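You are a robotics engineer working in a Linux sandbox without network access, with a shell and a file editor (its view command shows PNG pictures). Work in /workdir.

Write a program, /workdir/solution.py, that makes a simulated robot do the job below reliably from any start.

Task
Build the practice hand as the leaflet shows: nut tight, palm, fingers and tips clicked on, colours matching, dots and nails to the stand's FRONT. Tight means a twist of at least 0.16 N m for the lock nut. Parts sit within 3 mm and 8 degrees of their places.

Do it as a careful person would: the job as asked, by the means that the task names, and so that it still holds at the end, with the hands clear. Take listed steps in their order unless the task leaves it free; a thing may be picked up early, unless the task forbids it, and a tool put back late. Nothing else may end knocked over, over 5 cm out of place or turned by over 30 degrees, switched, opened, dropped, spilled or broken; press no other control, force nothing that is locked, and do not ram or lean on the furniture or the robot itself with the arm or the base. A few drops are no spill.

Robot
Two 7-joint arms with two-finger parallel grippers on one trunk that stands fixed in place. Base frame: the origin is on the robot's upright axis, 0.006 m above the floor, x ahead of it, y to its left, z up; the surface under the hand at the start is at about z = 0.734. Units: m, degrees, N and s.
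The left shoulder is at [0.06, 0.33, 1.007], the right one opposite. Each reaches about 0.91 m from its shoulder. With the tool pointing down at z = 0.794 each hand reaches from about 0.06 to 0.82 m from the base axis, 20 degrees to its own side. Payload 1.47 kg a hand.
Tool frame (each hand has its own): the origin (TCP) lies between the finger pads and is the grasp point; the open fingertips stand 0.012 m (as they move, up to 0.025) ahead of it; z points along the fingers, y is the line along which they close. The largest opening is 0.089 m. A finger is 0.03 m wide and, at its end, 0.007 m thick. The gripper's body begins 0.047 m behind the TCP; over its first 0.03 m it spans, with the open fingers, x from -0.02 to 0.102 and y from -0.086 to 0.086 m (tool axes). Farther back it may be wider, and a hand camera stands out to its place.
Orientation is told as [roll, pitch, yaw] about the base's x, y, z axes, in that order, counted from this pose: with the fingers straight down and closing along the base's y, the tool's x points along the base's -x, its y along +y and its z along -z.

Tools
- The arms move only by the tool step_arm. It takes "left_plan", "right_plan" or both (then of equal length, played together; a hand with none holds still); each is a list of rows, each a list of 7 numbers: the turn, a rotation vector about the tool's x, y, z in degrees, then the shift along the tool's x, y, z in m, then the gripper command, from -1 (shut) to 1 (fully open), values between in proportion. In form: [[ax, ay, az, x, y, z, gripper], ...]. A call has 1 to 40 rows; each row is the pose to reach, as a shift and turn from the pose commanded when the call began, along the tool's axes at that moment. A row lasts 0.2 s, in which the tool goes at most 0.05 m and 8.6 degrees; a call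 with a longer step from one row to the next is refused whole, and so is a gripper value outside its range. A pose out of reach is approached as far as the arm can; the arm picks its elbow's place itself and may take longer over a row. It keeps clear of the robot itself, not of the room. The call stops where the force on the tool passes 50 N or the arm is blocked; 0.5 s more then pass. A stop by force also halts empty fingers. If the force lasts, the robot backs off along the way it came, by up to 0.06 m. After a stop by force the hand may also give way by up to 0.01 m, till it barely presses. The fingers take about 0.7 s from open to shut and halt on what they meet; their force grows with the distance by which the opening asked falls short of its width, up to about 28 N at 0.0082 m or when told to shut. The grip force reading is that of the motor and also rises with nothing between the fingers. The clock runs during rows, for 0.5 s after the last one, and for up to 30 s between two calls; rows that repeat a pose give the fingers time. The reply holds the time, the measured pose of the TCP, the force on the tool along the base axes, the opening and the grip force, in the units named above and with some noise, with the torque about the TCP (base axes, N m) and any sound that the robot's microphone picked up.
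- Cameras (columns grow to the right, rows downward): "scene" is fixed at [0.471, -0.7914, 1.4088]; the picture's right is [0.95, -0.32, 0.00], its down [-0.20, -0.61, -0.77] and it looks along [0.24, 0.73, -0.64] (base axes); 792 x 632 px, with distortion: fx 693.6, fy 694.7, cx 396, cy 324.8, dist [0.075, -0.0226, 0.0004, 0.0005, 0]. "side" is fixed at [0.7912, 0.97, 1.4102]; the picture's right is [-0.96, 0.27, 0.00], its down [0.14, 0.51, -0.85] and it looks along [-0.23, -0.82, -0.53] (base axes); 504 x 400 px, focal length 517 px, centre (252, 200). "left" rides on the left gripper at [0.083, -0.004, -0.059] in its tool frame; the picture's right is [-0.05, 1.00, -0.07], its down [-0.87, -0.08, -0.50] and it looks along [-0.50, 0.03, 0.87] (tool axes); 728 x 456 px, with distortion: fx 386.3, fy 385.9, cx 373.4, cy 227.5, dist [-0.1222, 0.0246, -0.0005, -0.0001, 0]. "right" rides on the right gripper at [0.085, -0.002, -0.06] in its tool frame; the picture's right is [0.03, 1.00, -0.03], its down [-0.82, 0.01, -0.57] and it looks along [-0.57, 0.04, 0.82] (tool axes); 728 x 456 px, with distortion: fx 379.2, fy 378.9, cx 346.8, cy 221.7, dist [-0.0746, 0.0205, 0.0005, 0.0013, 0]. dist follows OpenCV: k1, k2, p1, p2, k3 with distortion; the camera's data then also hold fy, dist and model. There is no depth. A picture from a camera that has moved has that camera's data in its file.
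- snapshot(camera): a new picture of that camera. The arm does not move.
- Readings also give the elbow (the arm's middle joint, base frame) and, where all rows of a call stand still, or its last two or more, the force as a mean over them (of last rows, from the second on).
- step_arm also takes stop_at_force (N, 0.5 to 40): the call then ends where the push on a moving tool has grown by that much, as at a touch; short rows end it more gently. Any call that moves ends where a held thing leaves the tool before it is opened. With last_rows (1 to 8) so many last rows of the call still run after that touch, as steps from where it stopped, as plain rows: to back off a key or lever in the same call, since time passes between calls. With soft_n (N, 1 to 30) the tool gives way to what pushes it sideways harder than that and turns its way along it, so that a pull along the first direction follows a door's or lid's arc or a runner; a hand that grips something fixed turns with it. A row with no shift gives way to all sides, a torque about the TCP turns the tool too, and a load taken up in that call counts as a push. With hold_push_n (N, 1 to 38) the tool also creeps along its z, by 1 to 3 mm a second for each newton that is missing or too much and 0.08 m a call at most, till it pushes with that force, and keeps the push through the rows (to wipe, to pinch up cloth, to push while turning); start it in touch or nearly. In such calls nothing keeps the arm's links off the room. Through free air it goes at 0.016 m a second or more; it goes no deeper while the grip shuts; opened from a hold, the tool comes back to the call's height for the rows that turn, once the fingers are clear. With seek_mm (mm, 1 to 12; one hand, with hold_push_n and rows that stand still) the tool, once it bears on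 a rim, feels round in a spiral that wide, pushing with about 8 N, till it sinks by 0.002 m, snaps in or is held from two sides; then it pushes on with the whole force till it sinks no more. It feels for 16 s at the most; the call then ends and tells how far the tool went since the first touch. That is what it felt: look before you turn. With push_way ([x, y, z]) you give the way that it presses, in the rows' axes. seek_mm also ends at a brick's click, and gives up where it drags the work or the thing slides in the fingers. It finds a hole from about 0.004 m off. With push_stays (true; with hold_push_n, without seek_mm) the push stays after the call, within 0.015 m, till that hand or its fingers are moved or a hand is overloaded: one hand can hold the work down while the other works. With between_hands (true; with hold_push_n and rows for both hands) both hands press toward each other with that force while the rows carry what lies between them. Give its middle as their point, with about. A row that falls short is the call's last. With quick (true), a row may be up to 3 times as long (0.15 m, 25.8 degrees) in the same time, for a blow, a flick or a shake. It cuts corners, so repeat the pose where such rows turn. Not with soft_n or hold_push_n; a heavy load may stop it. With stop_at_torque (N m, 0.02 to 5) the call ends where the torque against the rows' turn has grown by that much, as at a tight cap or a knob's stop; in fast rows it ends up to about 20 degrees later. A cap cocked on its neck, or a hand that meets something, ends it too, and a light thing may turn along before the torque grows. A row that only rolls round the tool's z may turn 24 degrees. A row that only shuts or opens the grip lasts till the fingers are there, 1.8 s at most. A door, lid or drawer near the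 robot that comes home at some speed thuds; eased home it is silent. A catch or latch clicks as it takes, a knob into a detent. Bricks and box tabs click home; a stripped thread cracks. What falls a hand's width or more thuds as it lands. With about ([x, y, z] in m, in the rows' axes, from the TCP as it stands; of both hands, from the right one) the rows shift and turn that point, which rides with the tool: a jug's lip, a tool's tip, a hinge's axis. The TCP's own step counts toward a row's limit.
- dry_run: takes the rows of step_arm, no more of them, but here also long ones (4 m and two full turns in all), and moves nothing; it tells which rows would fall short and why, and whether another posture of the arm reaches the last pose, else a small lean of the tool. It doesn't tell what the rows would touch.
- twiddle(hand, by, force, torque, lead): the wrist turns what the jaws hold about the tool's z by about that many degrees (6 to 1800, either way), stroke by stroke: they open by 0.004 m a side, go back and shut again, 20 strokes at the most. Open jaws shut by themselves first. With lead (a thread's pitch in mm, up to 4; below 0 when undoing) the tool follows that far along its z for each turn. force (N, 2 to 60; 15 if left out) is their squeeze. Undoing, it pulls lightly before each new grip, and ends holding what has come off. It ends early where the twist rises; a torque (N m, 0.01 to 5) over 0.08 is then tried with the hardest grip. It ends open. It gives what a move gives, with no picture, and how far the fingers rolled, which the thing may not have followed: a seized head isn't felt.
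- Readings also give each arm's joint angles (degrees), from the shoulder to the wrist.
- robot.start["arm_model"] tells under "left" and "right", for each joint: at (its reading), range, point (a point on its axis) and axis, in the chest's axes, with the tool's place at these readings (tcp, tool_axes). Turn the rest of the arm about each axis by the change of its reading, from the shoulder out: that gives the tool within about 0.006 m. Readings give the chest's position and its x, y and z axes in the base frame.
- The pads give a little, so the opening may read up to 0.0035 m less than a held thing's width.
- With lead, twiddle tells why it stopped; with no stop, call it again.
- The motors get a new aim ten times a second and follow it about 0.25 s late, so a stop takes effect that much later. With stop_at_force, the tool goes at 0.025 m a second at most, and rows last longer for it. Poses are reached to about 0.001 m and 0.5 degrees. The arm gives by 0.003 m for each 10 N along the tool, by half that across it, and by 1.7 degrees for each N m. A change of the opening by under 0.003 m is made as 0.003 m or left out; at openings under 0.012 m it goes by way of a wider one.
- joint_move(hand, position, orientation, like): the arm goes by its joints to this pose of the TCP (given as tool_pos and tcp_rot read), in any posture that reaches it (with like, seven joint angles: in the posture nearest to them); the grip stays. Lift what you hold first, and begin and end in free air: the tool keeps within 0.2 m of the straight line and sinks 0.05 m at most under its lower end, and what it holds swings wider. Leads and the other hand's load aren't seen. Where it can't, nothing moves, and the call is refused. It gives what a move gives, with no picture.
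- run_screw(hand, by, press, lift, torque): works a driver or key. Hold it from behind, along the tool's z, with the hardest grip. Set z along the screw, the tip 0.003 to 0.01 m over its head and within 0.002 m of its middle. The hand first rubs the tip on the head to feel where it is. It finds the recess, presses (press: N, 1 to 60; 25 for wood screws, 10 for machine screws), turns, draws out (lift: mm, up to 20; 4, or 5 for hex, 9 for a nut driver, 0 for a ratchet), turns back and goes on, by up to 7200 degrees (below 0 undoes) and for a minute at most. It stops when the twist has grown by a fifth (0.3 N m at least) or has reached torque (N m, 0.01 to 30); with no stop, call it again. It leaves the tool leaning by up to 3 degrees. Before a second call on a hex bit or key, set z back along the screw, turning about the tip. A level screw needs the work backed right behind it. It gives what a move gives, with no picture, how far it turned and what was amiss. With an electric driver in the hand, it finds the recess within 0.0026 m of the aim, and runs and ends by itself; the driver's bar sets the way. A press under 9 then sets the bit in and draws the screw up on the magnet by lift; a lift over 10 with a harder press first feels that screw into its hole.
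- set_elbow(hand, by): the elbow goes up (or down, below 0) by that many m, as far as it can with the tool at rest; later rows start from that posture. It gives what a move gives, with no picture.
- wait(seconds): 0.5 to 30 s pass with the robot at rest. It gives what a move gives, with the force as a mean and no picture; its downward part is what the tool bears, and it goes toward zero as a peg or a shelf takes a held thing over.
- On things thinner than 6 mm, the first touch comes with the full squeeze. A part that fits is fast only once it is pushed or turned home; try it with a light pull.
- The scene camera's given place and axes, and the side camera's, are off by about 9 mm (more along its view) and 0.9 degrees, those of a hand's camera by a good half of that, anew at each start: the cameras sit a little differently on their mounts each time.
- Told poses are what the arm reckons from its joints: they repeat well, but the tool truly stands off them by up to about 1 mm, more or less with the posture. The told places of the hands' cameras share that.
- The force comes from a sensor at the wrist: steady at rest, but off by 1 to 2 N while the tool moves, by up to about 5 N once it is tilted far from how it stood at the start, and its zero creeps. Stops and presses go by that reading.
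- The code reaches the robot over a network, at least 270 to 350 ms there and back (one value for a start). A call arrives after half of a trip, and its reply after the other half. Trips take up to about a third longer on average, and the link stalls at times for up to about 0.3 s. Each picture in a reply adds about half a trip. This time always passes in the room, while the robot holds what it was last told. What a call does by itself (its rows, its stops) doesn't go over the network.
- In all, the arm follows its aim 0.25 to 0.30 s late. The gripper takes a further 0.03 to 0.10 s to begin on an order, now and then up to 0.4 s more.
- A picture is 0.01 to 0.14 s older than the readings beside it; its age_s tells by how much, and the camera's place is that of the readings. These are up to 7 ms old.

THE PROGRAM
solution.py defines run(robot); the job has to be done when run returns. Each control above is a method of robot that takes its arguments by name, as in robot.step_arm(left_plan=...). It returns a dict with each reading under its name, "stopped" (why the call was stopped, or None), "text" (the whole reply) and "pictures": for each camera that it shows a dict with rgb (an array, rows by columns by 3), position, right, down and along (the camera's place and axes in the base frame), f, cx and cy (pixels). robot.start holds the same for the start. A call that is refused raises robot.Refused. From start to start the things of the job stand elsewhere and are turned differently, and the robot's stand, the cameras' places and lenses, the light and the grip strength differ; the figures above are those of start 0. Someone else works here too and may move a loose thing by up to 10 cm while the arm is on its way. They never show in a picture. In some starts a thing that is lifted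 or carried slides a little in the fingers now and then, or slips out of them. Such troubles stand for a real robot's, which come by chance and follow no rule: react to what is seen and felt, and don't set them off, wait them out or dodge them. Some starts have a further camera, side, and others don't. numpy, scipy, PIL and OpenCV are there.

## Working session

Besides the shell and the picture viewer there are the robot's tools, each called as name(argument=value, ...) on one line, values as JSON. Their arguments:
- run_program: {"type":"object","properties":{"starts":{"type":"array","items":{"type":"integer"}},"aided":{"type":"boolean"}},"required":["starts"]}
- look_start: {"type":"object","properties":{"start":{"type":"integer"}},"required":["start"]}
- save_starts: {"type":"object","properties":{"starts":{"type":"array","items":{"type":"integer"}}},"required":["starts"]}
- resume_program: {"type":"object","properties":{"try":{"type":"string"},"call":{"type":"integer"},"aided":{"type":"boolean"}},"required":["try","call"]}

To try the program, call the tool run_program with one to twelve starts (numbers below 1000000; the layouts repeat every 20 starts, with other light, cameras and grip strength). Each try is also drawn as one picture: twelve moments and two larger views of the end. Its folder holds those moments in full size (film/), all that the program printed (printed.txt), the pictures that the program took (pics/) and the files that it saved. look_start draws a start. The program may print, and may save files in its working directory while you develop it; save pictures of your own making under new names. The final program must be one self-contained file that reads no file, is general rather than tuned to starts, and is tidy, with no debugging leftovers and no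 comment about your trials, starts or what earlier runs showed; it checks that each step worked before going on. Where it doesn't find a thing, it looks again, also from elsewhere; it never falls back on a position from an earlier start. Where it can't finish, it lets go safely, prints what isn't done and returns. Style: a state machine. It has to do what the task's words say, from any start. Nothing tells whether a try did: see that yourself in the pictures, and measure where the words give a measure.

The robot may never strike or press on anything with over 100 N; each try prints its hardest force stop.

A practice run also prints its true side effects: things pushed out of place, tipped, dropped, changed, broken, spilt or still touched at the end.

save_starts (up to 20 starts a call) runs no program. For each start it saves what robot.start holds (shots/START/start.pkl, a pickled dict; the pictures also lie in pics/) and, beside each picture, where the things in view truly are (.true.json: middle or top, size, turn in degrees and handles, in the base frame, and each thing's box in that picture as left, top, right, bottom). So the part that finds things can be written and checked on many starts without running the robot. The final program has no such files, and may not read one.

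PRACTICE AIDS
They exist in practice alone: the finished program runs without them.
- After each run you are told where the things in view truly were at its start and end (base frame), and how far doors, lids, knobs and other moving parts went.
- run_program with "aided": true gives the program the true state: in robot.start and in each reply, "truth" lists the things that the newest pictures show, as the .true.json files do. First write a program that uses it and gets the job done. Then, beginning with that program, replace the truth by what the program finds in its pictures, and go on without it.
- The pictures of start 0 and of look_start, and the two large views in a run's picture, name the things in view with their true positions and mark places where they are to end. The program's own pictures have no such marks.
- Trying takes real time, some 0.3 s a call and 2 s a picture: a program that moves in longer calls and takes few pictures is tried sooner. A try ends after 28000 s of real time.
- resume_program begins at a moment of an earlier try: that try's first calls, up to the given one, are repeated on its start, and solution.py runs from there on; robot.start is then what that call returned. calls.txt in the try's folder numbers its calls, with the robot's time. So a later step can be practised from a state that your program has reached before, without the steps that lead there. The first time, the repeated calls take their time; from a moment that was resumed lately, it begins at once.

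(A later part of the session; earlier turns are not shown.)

```bash
cd /workdir; ls; ls src dev; wc -l src/*.py; cat dev/build.sh; cat dev/logger.py
```

```text
__pycache__
dev
pics
runs
shots
solution.py
src
src_bak1
start0
v
dev:
a.txt
b.txt
ba.py
ba4.pkl
base0.py
boards.pkl
build.sh
c1.py
cal.pkl
cal10.pkl
cal11.pkl
cal12.pkl
cal14.pkl
cal17.pkl
cal2.pkl
cal20.pkl
cal21.pkl
cal26.pkl
cal3.pkl
cal4.pkl
cal5.pkl
cal7.pkl
cal8.pkl
cal9.pkl
col1.py
cols.pkl
d4.py
data.py
e1.py
ed.py
ex1.py
ex2.py
ex3.py
fake.py
found10.pkl
found11.pkl
found12.pkl
found14.pkl
found17.pkl
found2.pkl
found20.pkl
found21.pkl
found26.pkl
found3.pkl
found4.pkl
found5.pkl
found7.pkl
found8.pkl
found9.pkl
held.pkl
kin0.py
logger.py
mont.py
p1.py
q1.py
q2.py
r1.py
rel.py
resume.py
rp.py
sf1.py
sf2.py
sf3.py
shapefit.py
t1.py
t2.py
t3.py
t4.py
t5.py
t6.py
t7.py
t8.py
t9.py
truths.py
x1.py

src:
a_geometry.py
b_solids.py
c_parts.py
d_arm.py
e_view.py
f_fit.py
g_calibrate.py
h_bench.py
i_mover.py
j_find.py
k_parts_find.py
l_grasp.py
m_planner.py
n_eyes.py
o_hands.py
p_job.py
   118 src/a_geometry.py
   143 src/b_solids.py
   134 src/c_parts.py
   222 src/d_arm.py
   106 src/e_view.py
    94 src/f_fit.py
   109 src/g_calibrate.py
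    63 src/h_bench.py
   199 src/i_mover.py
    81 src/j_find.py
   196 src/k_parts_find.py
   100 src/l_grasp.py
   194 src/m_planner.py
   210 src/n_eyes.py
   229 src/o_hands.py
   127 src/p_job.py
  2325 total
#!/bin/bash
# usage: build.sh [extra dev files appended after src]
cd /workdir; cat src/*.py "$@" > solution.py; python -m py_compile solution.py && wc -l solution.py

# ---- dev logging
import pickle as _pk, time as _tm, traceback as _tb
import threading as _th, os as _os
def _bark():
    print('WATCHDOG', file=_L, flush=True); import faulthandler; faulthandler.dump_traceback(_L); _os._exit(3)
def watchdog(s):
    t = _th.Timer(s, _bark); t.daemon = True; t.start()
watchdog(5400)
_L = open('log.txt', 'w'); _S = dict(n=0, views=0, truth={}); _C = open('calls.pkl', 'wb')
np.set_printoptions(precision=1, suppress=True, linewidth=200)
def LOG(*a): print(*a, file=_L, flush=True)
_NAMES = {'collar': 'wrist collar', 'sleeve': 'wrist sleeve', 'nut': 'lock nut', 'palm': 'practice palm'}
for _d in DIGITS:
    _NAMES[_d.name + ' finger'] = 'practice thumb' if _d.name == 'thumb' else f'practice {_d.name} finger'; _NAMES[_d.name + ' tip'] = f'{_d.colour} nail fingertip'
def _call(self, control, _f=Rig.call, **a):
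    _S['n'] += 1
    try: r = _f(self, control, **a)
    except Trouble as e: LOG(_S['n'], 'REFUSED', e, 'like' in a and (self.joints(a['hand']).round().tolist(), np.round(a['like']).tolist())); raise
    for t in r.get('truth') or []: _S['truth'][t['name']] = t
    if control != 'snapshot': _pk.dump((_S['n'], control, a, {k: x for k, x in r.items() if k not in ('pictures', 'truth')}), _C); _C.flush()
    if control == 'snapshot': _S['pic'] = r['pictures'][a['camera']]; return r
    if control == 'wait' and a['seconds'] == 0.5: return r
    h = a.get('hand') or ('left' if 'left_plan' in a else 'right')
    opts = {k: (np.round(v, 2).tolist() if isinstance(v, (list, float)) else v) for k, v in a.items() if k not in ('hand', 'position', 'orientation', 'like', 'left_plan', 'right_plan', 'push_way', 'about')}
    extra = {k: v for k, v in r.items() if not k.startswith(('left', 'right', 'chest', 'stopped ', 'stops so')) and k not in ('text', 'pictures', 'truth', 'time_s') and v}
    if 'stopped' in extra: extra['stopped'] = extra['stopped'].split('; the commanded')[0].replace('the force on the tool changed by as much as was asked', 'touch').replace('stopped in ', '').replace(f' ({h} hand)', '')
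    if control == 'joint_move' and abs(self.joints(h) - a['like']).max() > 8: extra['differs'] = (self.joints(h) - a['like']).round()
    LOG(f"  {_S['n']} t{r['time_s']:.0f} {control[:5]} {h[0]}", self.tool(h)[:3, 3], 'F', self.force(h), f"Tz{r[h + '_torque'][2]:.2f} w{self.opening(h):.1f}", opts or '', extra or '')
    return r
Rig.call = _call
def _snap(self, hand, _f=Cameras.snap):
    v = _f(self, hand); v.id = _S['n']; m = _S['mover']
    rec = dict(pic=dict(_S['pic'], rgb=cv2.imencode('.png', v.rgb)[1]), hand=hand, joints=v.joints, pose=v.pose, tool=v.tool, grey=v.grey.copy(), truth=dict(_S['truth']),
               tools={h: self.rig.tool(h) for h in HANDS}, openings={h: self.rig.opening(h) for h in HANDS}, board=m.bench.board,
               stand=m.bench.stand, greys={h: g.copy() for h, g in self.greys.items()}, parts=[(p.pose, int(p.stage)) for p in m.bench.parts], holds={h: x and (x.part.name, x.pose, x.width) for h, x in m.holds.items()},
               mounts=dict(self.mounts), zeros={h: self.rig.arms[h].zeros for h in HANDS}, reading={k: x for k, x in self.rig.reading.items() if k not in ('pictures', 'text', 'truth')})
    _pk.dump(rec, open(f"v{v.id:04d}.pkl", 'wb')); LOG(f'  {v.id} snap {hand}')
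    return v
Cameras.snap = _snap
def _minit(self, *a, _f=Mover.__init__):
    _f(self, *a); _S['mover'] = self; _pk.dump(self.rig.robot.start, open('start.pkl', 'wb'))
Mover.__init__ = _minit
def TRUE(part, T):
    t = _S['truth'].get(_NAMES[part.name])
    if T is None: return 'None'
    s = f"{apply(T, part.shape.middle)} tilt {angle_between(T[:3, 2], Z):.1f} yaw {heading(T[:3, 0]):.1f}"
    return s + (f" | err {apply(T, part.shape.middle) - np.array(t['centre']) * 1e3} true tilt {t['tilt']} yaw {t['yaw']}" if t else '')
def _trace(cls, name, after=None):
    f = getattr(cls, name)
    def g(self, *a, **k):
        t = _tm.process_time()
        if not after: LOG(name, *[x.name if isinstance(x, Part) else x for x in a if isinstance(x, (str, Part))])
        r = f(self, *a, **k)
        if after: LOG(f'{name} ({_tm.process_time() - t:.0f}s)', after(self, r, *a))
        return r
    setattr(cls, name, g)
def _mv(m):
    G = m.grasp.pose
    return f"{m.hand} merit {m.grasp.merit:.2f} th{angle_between(G[:3,2],-Z)*np.sign(G[2,0]+1e-9):.0f} ph{wrap(heading(G[:3,1])-90):.0f} w{m.grasp.width:.1f} cost {m.cost:.1f} to {m.goal.pose[:3, 3]}"
_trace(Planner, 'plan', lambda s, r: f"{s.part.name}: {_mv(r.move)} seats={r.seats} " + (_mv(r.takeover) if r.takeover else ''))
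_trace(Eyes, 'inspect', lambda s, r, p: f"{p.name} {TRUE(p, p.pose)}")
_trace(Eyes, 'confirm', lambda s, r, p, h: f"{p.name} q{_S['q']:.2f} {TRUE(p, p.pose)}")
_trace(Eyes, 'sight_held', lambda s, r, h, *a: f"q{r:.2f} {TRUE(s.mover.holds[h].part, s.rig.tool(h) @ s.mover.holds[h].pose)} inhand {s.mover.holds[h].pose[:3, 3]}")
def _aim(s, r, hs):
    h = hs[0]; _S['aim'] = r @ s.mover.holds[h].pose
    return f"{len(hs)} {r[:3, 3]} move {(_S['aim'] - s.mover.held_pose(h))[:3, 3]} turn {turn_of(r @ inv(s.rig.tool(h)))}"
_trace(Eyes, 'aim', _aim)
def _standerr(s):
    t = _S['truth'].get('practice hand stand'); T = s.bench.stand
    return f"{T[:2, 3]} {heading(T[:3, 0]):.1f} true {np.array(t['centre'][:2]) * 1e3} {t['yaw']}" if t else ''
def support(*a, _f=support):
    _S['sup'] = _f(*a); return _S['sup']
_trace(Eyes, 'track', lambda s, r, *a: f"s{_S['sup']:.2f} {_standerr(s)}")
_trace(Hands, 'slide_on', lambda s, r, h, g, k: f"{s.mover.holds[h].part.name} k{k} {r} off {(s.mover.held_pose(h) - _S['aim'])[:3, 3]}")
_trace(Hands, 'stroke', lambda s, r, *a: f"{r:.2f}")
def _release(self, h, _f=Hands.release):
    p = self.mover.holds[h].part
    LOG('release', p.name, *([f"clicks {self.rig.clicks} off", (self.mover.held_pose(h) - _S['aim'])[:3, 3]] if p.stage > 1 and 'aim' in _S else [])); return _f(self, h)
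Hands.release = _release
def _state(name):
    f = getattr(Job, name)
    def g(self):
        try: return f(self)
        except Trouble as e: LOG(f"!! {name} [{self.part.name}] n{_S['n']}:", e); raise
        except Exception: LOG('!! CRASH', _tb.format_exc()); raise
    setattr(Job, name, g)
for _s in list(State)[:-1]: _state(_s.name.lower())
_trace(Eyes, 'survey', lambda s, r, *a: f"board {s.bench.board[:3, 3]} {heading(s.bench.board[:3, 0]):.1f} missing {[p.name for p in s.bench.parts if p.pose is None]}")
_trace(Eyes, 'search', lambda s, r, p: f"{p.name} {TRUE(p, p.pose)}")
_trace(Eyes, 'on_seat', lambda s, r, p, v: f"{p.name} q{r[0]:.2f} {(inv(s.bench.seat(p)) @ r[1])[:3, 3]} {turn_of(inv(s.bench.seat(p)) @ r[1])} SEAT {TRUE(p, s.bench.seat(p))}")
for _n in ('withdraw', 'tighten', 'pick', 'set_down', 'hand_over', 'put_on'): _trace(Hands, _n)
def _match(self, *a, _f=Eyes.match):
    _S['q'] = _f(self, *a); return _S['q']
Eyes.match = _match
```

```bash
cd /workdir; cat src/a_*.py src/b_*.py src/c_*.py
```

```text
"""Builds the practice hand: collar, sleeve, lock nut, palm, five fingers, five tips.

The parts are found by fitting their shapes to the hand cameras' pictures, grasps are planned
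against what was seen, and each step is checked before the next begins.
Lengths are in mm and angles in degrees; a pose is a 4 x 4 matrix.
"""
import itertools
from copy import copy
from dataclasses import dataclass
from enum import Enum, IntEnum, auto
from functools import cached_property, lru_cache
from operator import itemgetter

import cv2
import numpy as np
from scipy import ndimage
from scipy.optimize import least_squares, linear_sum_assignment
from scipy.sparse import csr_matrix
from scipy.sparse.csgraph import dijkstra
from scipy.spatial import ConvexHull
from scipy.spatial.distance import cdist
from scipy.spatial.transform import Rotation

X, Y, Z = np.eye(3)
WORLD = np.eye(4)
HANDS = ("left", "right")
DICE = np.random.default_rng()
OTHER = {"left": "right", "right": "left"}


# ---------------------------------------------------------------- geometry

def norm(v):
    return np.linalg.norm(v, axis=-1)


def unit(v):
    v = np.asarray(v, float)
    return v / np.maximum(norm(v), 1e-12)[..., None]


def wrap(angle):
    return (angle + 180) % 360 - 180


def heading(v):
    return np.degrees(np.arctan2(v[1], v[0]))


def angle_between(a, b):
    return np.degrees(np.arccos(np.clip(unit(a) @ unit(b), -1, 1)))


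def rot(axis, angle):
    """Rotation matrices about the x (0), y (1) or z (2) axis."""
    a = np.radians(np.asarray(angle, float))
    i, j = (axis + 1) % 3, (axis + 2) % 3
    R = np.zeros(a.shape + (3, 3))
    R[..., axis, axis] = 1
    R[..., i, i] = R[..., j, j] = np.cos(a)
    R[..., j, i] = np.sin(a)
    R[..., i, j] = -R[..., j, i]
    return R


def turn(vector):
    return Rotation.from_rotvec(vector, degrees=True).as_matrix()


def turn_of(T):
    return Rotation.from_matrix(T[..., :3, :3]).as_rotvec(degrees=True)


def turn_onto(a, b):
    """The smallest rotation that takes direction a to direction b."""
    return turn(unit(np.cross(a, b)) * angle_between(a, b))


def pose(R=WORLD[:3, :3], p=(0, 0, 0)):
    T = np.zeros(np.shape(R)[:-2] + (4, 4))
    T[..., :3, :3], T[..., :3, 3], T[..., 3, 3] = R, p, 1
    return T


def shift(v):
    return pose(p=v)


def inv(T):
    return pose(T[:3, :3].T, -T[:3, 3] @ T[:3, :3])


def apply(T, points):
    return np.asarray(points) @ T[:3, :3].T + T[:3, 3]


def about(R, point):
    """The rotation R about a point, as a pose."""
    return pose(R, point - R @ point)


def frame(z, x):
    """Axes with the given z, and x as near to the given one as it can be."""
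    z = unit(z)
    y = unit(np.cross(z, x))
    return np.stack([np.cross(y, z), y, z], 1)


def apart(A, B):
    """The distance and the angle between two poses."""
    return norm(A[:3, 3] - B[:3, 3]), norm(turn_of(inv(A) @ B))


def blend(A, B, share):
    D = inv(A) @ B
    return A @ pose(turn(turn_of(D) * share), D[:3, 3] * share)


# ---------------------------------------------------------------- shapes

BEARINGS = rot(2, np.arange(120) * 137.508) @ rot(1, np.degrees(np.arccos(np.linspace(-0.992, 0.992, 120)))) @ Z


def ring(a, b, z, n=24, power=2.0, x=0.0):
    """A level superellipse with half axes a and b."""
    t = np.arange(n) * 2 * np.pi / n
    c, s = np.cos(t), np.sin(t)
    return np.c_[x + a * np.sign(c) * abs(c) ** (2 / power),
                 b * np.sign(s) * abs(s) ** (2 / power), np.full(n, z)]


def box(xs, ys, zs):
    return np.array(list(itertools.product(xs, ys, zs)), float)


class Solid:
    """A convex body of one colour."""

    def __init__(self, colour, *corners):
        self.colour = colour
        self.corners = np.vstack(corners)
        self.middle = (self.corners.min(0) + self.corners.max(0)) / 2
        self.radius = norm(self.corners - self.middle).max()

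    @cached_property
    def hull(self):
        return ConvexHull(self.corners)

    @cached_property
    def planes(self):
        return np.unique(self.hull.equations.round(5), axis=0)

    def distance(self, points):
        """A lower bound of the points' distance; negative inside."""
        return (points @ self.planes[:, :3].T + self.planes[:, 3]).max(-1)

    def crossed(self, points, eye, margin, behind=False):
        """Whether the sight lines to the points (with behind: also past them) meet the body."""
        way = unit(eye - points)
        hit = norm(np.cross(self.middle - points, way)) < self.radius + margin
        if hit.any():
            height = points[hit] @ self.planes[:, :3].T + self.planes[:, 3] - margin
            slope = way[hit] @ self.planes[:, :3].T + 1e-9
            t = -height / slope
            enter = np.where(slope < 0, t, -np.inf).max(1)
            leave = np.minimum(np.where(slope > 0, t, np.inf).min(1), norm(eye - points[hit]))
            hit[hit] = leave > (enter if behind else np.maximum(enter, 0))
        return hit

    def surface(self, spacing):
        """Points spread over the surface, and their normals."""
        a, b, c = self.corners[self.hull.simplices].transpose(1, 0, 2)
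        area = np.cumsum(norm(np.cross(b - a, c - a)) / 2)
        k = np.arange(int(area[-1] / spacing ** 2) + 12) + 0.5
        face = np.searchsorted(area, k / len(k) * area[-1])
        u, v = np.sqrt(k * 0.7548777 % 1)[:, None], (k * 0.5698403 % 1)[:, None]
        points = (1 - u) * a[face] + u * (1 - v) * b[face] + u * v * c[face]
        return points, self.hull.equations[face, :3]


class Mark:
    """A flat patch on a body (dot, hole, face), seen where the view is steep enough."""

    def __init__(self, colour, corners, normal, steep=0.35):
        self.colour, self.corners, self.normal, self.steep = colour, corners, normal, steep
        self.middle = corners.mean(0)


@dataclass
class Handle:
    """Where a thing may be gripped: points that the pads should cover, how many will do, and the tool's angles."""
    points: np.ndarray
    enough: int
    rolls: np.ndarray
    tilts: np.ndarray


class Shape:
    """A thing made of solids and marks. Its z runs up from its foot and its front is -y.

    rests lists how it can lie, each as a tilt onto its front after a roll about its own z.
    """

    def __init__(self, solids, marks=(), rests=((0, 0),), handles=(), keyed=True):
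        self.solids, self.marks = list(solids), list(marks)
        self.rests, self.handles, self.keyed = rests, handles, keyed
        self.corners = np.vstack([s.corners for s in self.solids])
        self.middle = (self.corners.min(0) + self.corners.max(0)) / 2
        self.radius = norm(self.corners - self.middle).max()
        self.height = self.corners[:, 2].max()

    @cached_property
    def cloud(self):
        return np.vstack([self.corners] + [s.surface(3.5)[0] for s in self.solids])

    @cached_property
    def sketch(self):
        return self.cloud[np.unique((self.cloud / 8).round(), axis=0, return_index=True)[1]]

    @cached_property
    def spots(self):
        """Surface samples by colour: points, normals scaled by area, and from which BEARINGS each is seen."""
        samples = {}
        for solid in self.solids:
            spacing = np.sqrt(solid.hull.area / 90) + 0.6
            points, normals = solid.surface(spacing)
            bare = np.ones(len(points), bool)
            for mark in self.marks:
                if mark.colour != solid.colour:
                    bare &= norm(points - mark.middle) > norm(mark.corners - mark.middle).mean() + 0.8
            samples.setdefault(solid.colour, []).append(np.c_[points, normals * spacing ** 2][bare])
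        for mark in self.marks:
            if all(mark.colour != solid.colour for solid in self.solids):
                points = np.r_[[mark.middle], mark.middle + 0.55 * (mark.corners - mark.middle)]
                area = 2.8 * norm(mark.corners - mark.middle).mean() ** 2 / len(points)
                samples.setdefault(mark.colour, []).append(np.c_[points, np.tile(mark.normal * area, (len(points), 1))])
        spots = {}
        for colour, rows in samples.items():
            points, normals = np.hsplit(np.vstack(rows), 2)
            raised = points + unit(normals) * (1.0 if colour != "hole" else 9.0)
            hidden = [np.any([s.crossed(raised, 1e3 * way, 0) for s in self.solids], 0) for way in BEARINGS]
            spots[colour] = points, normals, ~np.array(hidden)
        return spots

    def distance(self, points, within=30.0):
        """The least distance of the points from the shape, if it is under within."""
        least = within
        for solid in self.solids:
            near = points[norm(points - solid.middle) < solid.radius + least]
            if len(near):
                least = min(least, solid.distance(near).min())
        return least


def joined(things):
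    """One shape made of several, each given with its pose."""
    return Shape([Solid(s.colour, apply(T, s.corners)) for shape, T in things for s in shape.solids],
                 [Mark(m.colour, apply(T, m.corners), T[:3, :3] @ m.normal, m.steep)
                  for shape, T in things for m in shape.marks if shape.keyed and m.colour != "hole"])


# ---------------------------------------------------------------- the kit

BOARD_X, BOARD_Y, BOARD_THICK = (-390, 390), (-130, 150), 8
ROD_TOP, THREAD_TOP, FOOT_TOP, FOOT_RADIUS = 108, 88, 18.5, 61.5
NUT_WIDTH, PITCH = 41.6, 2.0


def peg(x, z, height, a, b, colour="white"):
    return Solid(colour, box((x - a, x + a), (-b, b), (z, z + height - 2)),
                 box((x - a + 0.8, x + a - 0.8), (0.8 - b, b - 0.8), (z + height,)))


def dot(colour, x, y, z, radius):
    return Mark(colour, ring(radius, radius, 0, 12)[:, [0, 2, 1]] + [x, y, z], -Y, 0.3)


def socket(a, b):
    return Mark("hole", box((-a, a), (-b, b), (0,)), -Z, 0.45)


def drum(colour, radius, height):
    return Solid(colour, ring(radius, radius, 0, 32), ring(radius, radius, height, 32))


def bore(top):
    return [Mark("hole", ring(6.2, 6.2, top, 16), Z, 0.55), Mark("hole", ring(6.2, 6.2, 0, 16), -Z, 0.55)]


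def shaft(low, high, enough, step=10):
    return Handle(box((0,), (0,), np.arange(low, high + 1)), enough, np.r_[0:360:step], np.r_[-130:131:step // 2])


def finger_shape(colour, a, length):
    b = 0.93 * a
    body = Solid("skin", ring(a, b, 0), ring(a, b, 0.55 * length), ring(0.92 * a, 0.92 * b, length))
    return Shape([body, peg(0, length, 9, 3.5, 2.25)], [dot(colour, 0, -b - 0.4, 8.2, 3.7), socket(4.35, 2.9)],
                 rests=[(0, 0)] + [(90, roll) for roll in range(0, 360, 90)], handles=[shaft(11, length - 1, 19)])


def tip_shape(colour, a):
    b = 0.92 * a
    body = [ring(s * a, s * b, z) for s, z in ((1, 0), (1, 12), (0.89, 20.2), (0.61, 25), (0.24, 26.9))]
    nail = [ring(0.75 * a * np.sin(t), 1.6 * np.sin(t), 13.5 * np.cos(t), 10) + [0, -0.92 * b, 20]
            for t in np.radians([8, 35, 62, 90, 118, 145, 172])]
    return Shape([Solid("skin", *body), Solid(colour, *nail)], [socket(3.85, 2.6)],
                 rests=[(0, 0), (87, 0)] + [(94, roll) for roll in (70, 135, 180, 225, 290)], handles=[shaft(2, 22, 19)])


@dataclass(frozen=True)
class Digit:
    name: str
    colour: str
    x: float
    z: float
    half_width: float
    length: float


DIGITS = (Digit("thumb", "red", 61, 44, 10.5, 30), Digit("index", "pink", 34.5, 90, 9.0, 46),
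          Digit("middle", "purple", 11.5, 90, 9.25, 55), Digit("ring", "teal", -11.5, 90, 8.85, 49),
          Digit("little", "yellow", -34.5, 90, 8.0, 34))


def palm_shape():
    wrist, *hand = [ring(a, b, z, 28, 3) for a, b, z in (
        (23.9, 17.8, 0), (28.4, 17.5, 19), (41, 16.6, 45), (46.8, 13.8, 77), (45.8, 10.9, 90))]
    ball = [ring(a, b, z, 20, 2, x) for a, b, z, x in (
        (11.9, 14.6, 18.1, 33.3), (21.8, 13.4, 35.4, 49.7), (23.2, 12.2, 44, 50.9))]
    return Shape([Solid("skin", *hand), Solid("skin", wrist, hand[0]), Solid("skin", *ball)]
                 + [peg(d.x, d.z, 12, 4.05, 2.55) for d in DIGITS],
                 [dot(d.colour, min(d.x, 57), -14.3, d.z - 8, 4.3) for d in DIGITS] + [socket(5.3, 3.2)],
                 rests=[(0, 0), (93, 0), (93, 180)],
                 handles=[Handle(box((-8, 0, 8), (0,), range(34, 71, 4)), 18, np.r_[0, 180], np.r_[-90:91:10]),
                          Handle(box((0,), range(-9, 10, 3), (9, 13, 17)), 14, np.r_[60:121:10, 240:301:10], np.r_[-140:141:5])])


PALM = palm_shape()
COLLAR = Shape([drum("brass", 28.1, 14)], bore(6) + [Mark("brass", ring(r, r, 14, 32), Z, 0.3) for r in (24.2, 28)],
               rests=[(0, 0), (180, 0)], handles=[shaft(1, 13, 10, 20)], keyed=False)
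SLEEVE = Shape([drum("skin", 23.5, 52)], bore(52) + [Mark("skin", ring(23.5, 23.5, 52, 32), Z, 0.3)],
               rests=[(0, 0), (90, 0)], handles=[shaft(10, 51, 22, 20)], keyed=False)
NUT = Shape([drum("black", NUT_WIDTH / 2, 12)], bore(12), handles=[shaft(1, 11, 8, 20)], keyed=False)
STAND = Shape([Solid("black", *[ring(r, r, z, 48) for r, z in ((FOOT_RADIUS, 0), (FOOT_RADIUS, 15), (58, FOOT_TOP))]),
               Solid("steel", ring(5.8, 5.8, 18, 16), ring(5.8, 5.8, THREAD_TOP, 16)),
               peg(0, THREAD_TOP, ROD_TOP - THREAD_TOP, 4.75, 2.65, "steel")])
PINS = Shape([Solid("steel", box((-2.5, 2.5), (-2.5, 2.5), (0, 7)) + [side * x, y, 0])
              for side, y in ((1, -60), (-1, 40)) for x in range(110, 331, 55)])
BOARD = Shape(STAND.solids, [Mark("grey", box(BOARD_X, BOARD_Y, (0,)), Z)])


class Stage(IntEnum):
    LOOSE = auto()
    MOUNTED = auto()
    FAST = auto()
    CHECKED = auto()


@dataclass(eq=False)
class Part:
    """A part of the kit: where it is, and its seat on its parent (on the stand, if it has none).

    It meets its peg or rod at travel above the seat, and slides on freely to less than proud above it.
    """
    name: str
    shape: Shape
    seat: np.ndarray
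    travel: float
    proud: float
    parent: "Part" = None
    pose: np.ndarray = None
    last_seen: np.ndarray = None
    stage: Stage = Stage.LOOSE
    moves: int = 0
    setbacks: int = 0

    @property
    def centre(self):
        return apply(self.pose, self.shape.middle)

    def lose(self):
        self.last_seen, self.pose, self.stage = self.centre, None, Stage.LOOSE


def make_kit():
    """The parts in the leaflet's order."""
    on_rod = [Part(name, shape, shift(z * Z), ROD_TOP - z, proud) for name, shape, z, proud in (
        ("collar", COLLAR, 20, 5), ("sleeve", SLEEVE, 26, 4), ("nut", NUT, 78, 16), ("palm", PALM, 92.2, 9))]
    fingers = [Part(f"{d.name} finger", finger_shape(d.colour, d.half_width, d.length), shift([d.x, 0, d.z]), 12, 7.5, on_rod[-1])
               for d in DIGITS]
    tips = [Part(f"{d.name} tip", tip_shape(d.colour, 0.92 * d.half_width), shift(d.length * Z), 9, 5.5, finger)
            for d, finger in zip(DIGITS, fingers)]
    return on_rod + fingers + tips
```

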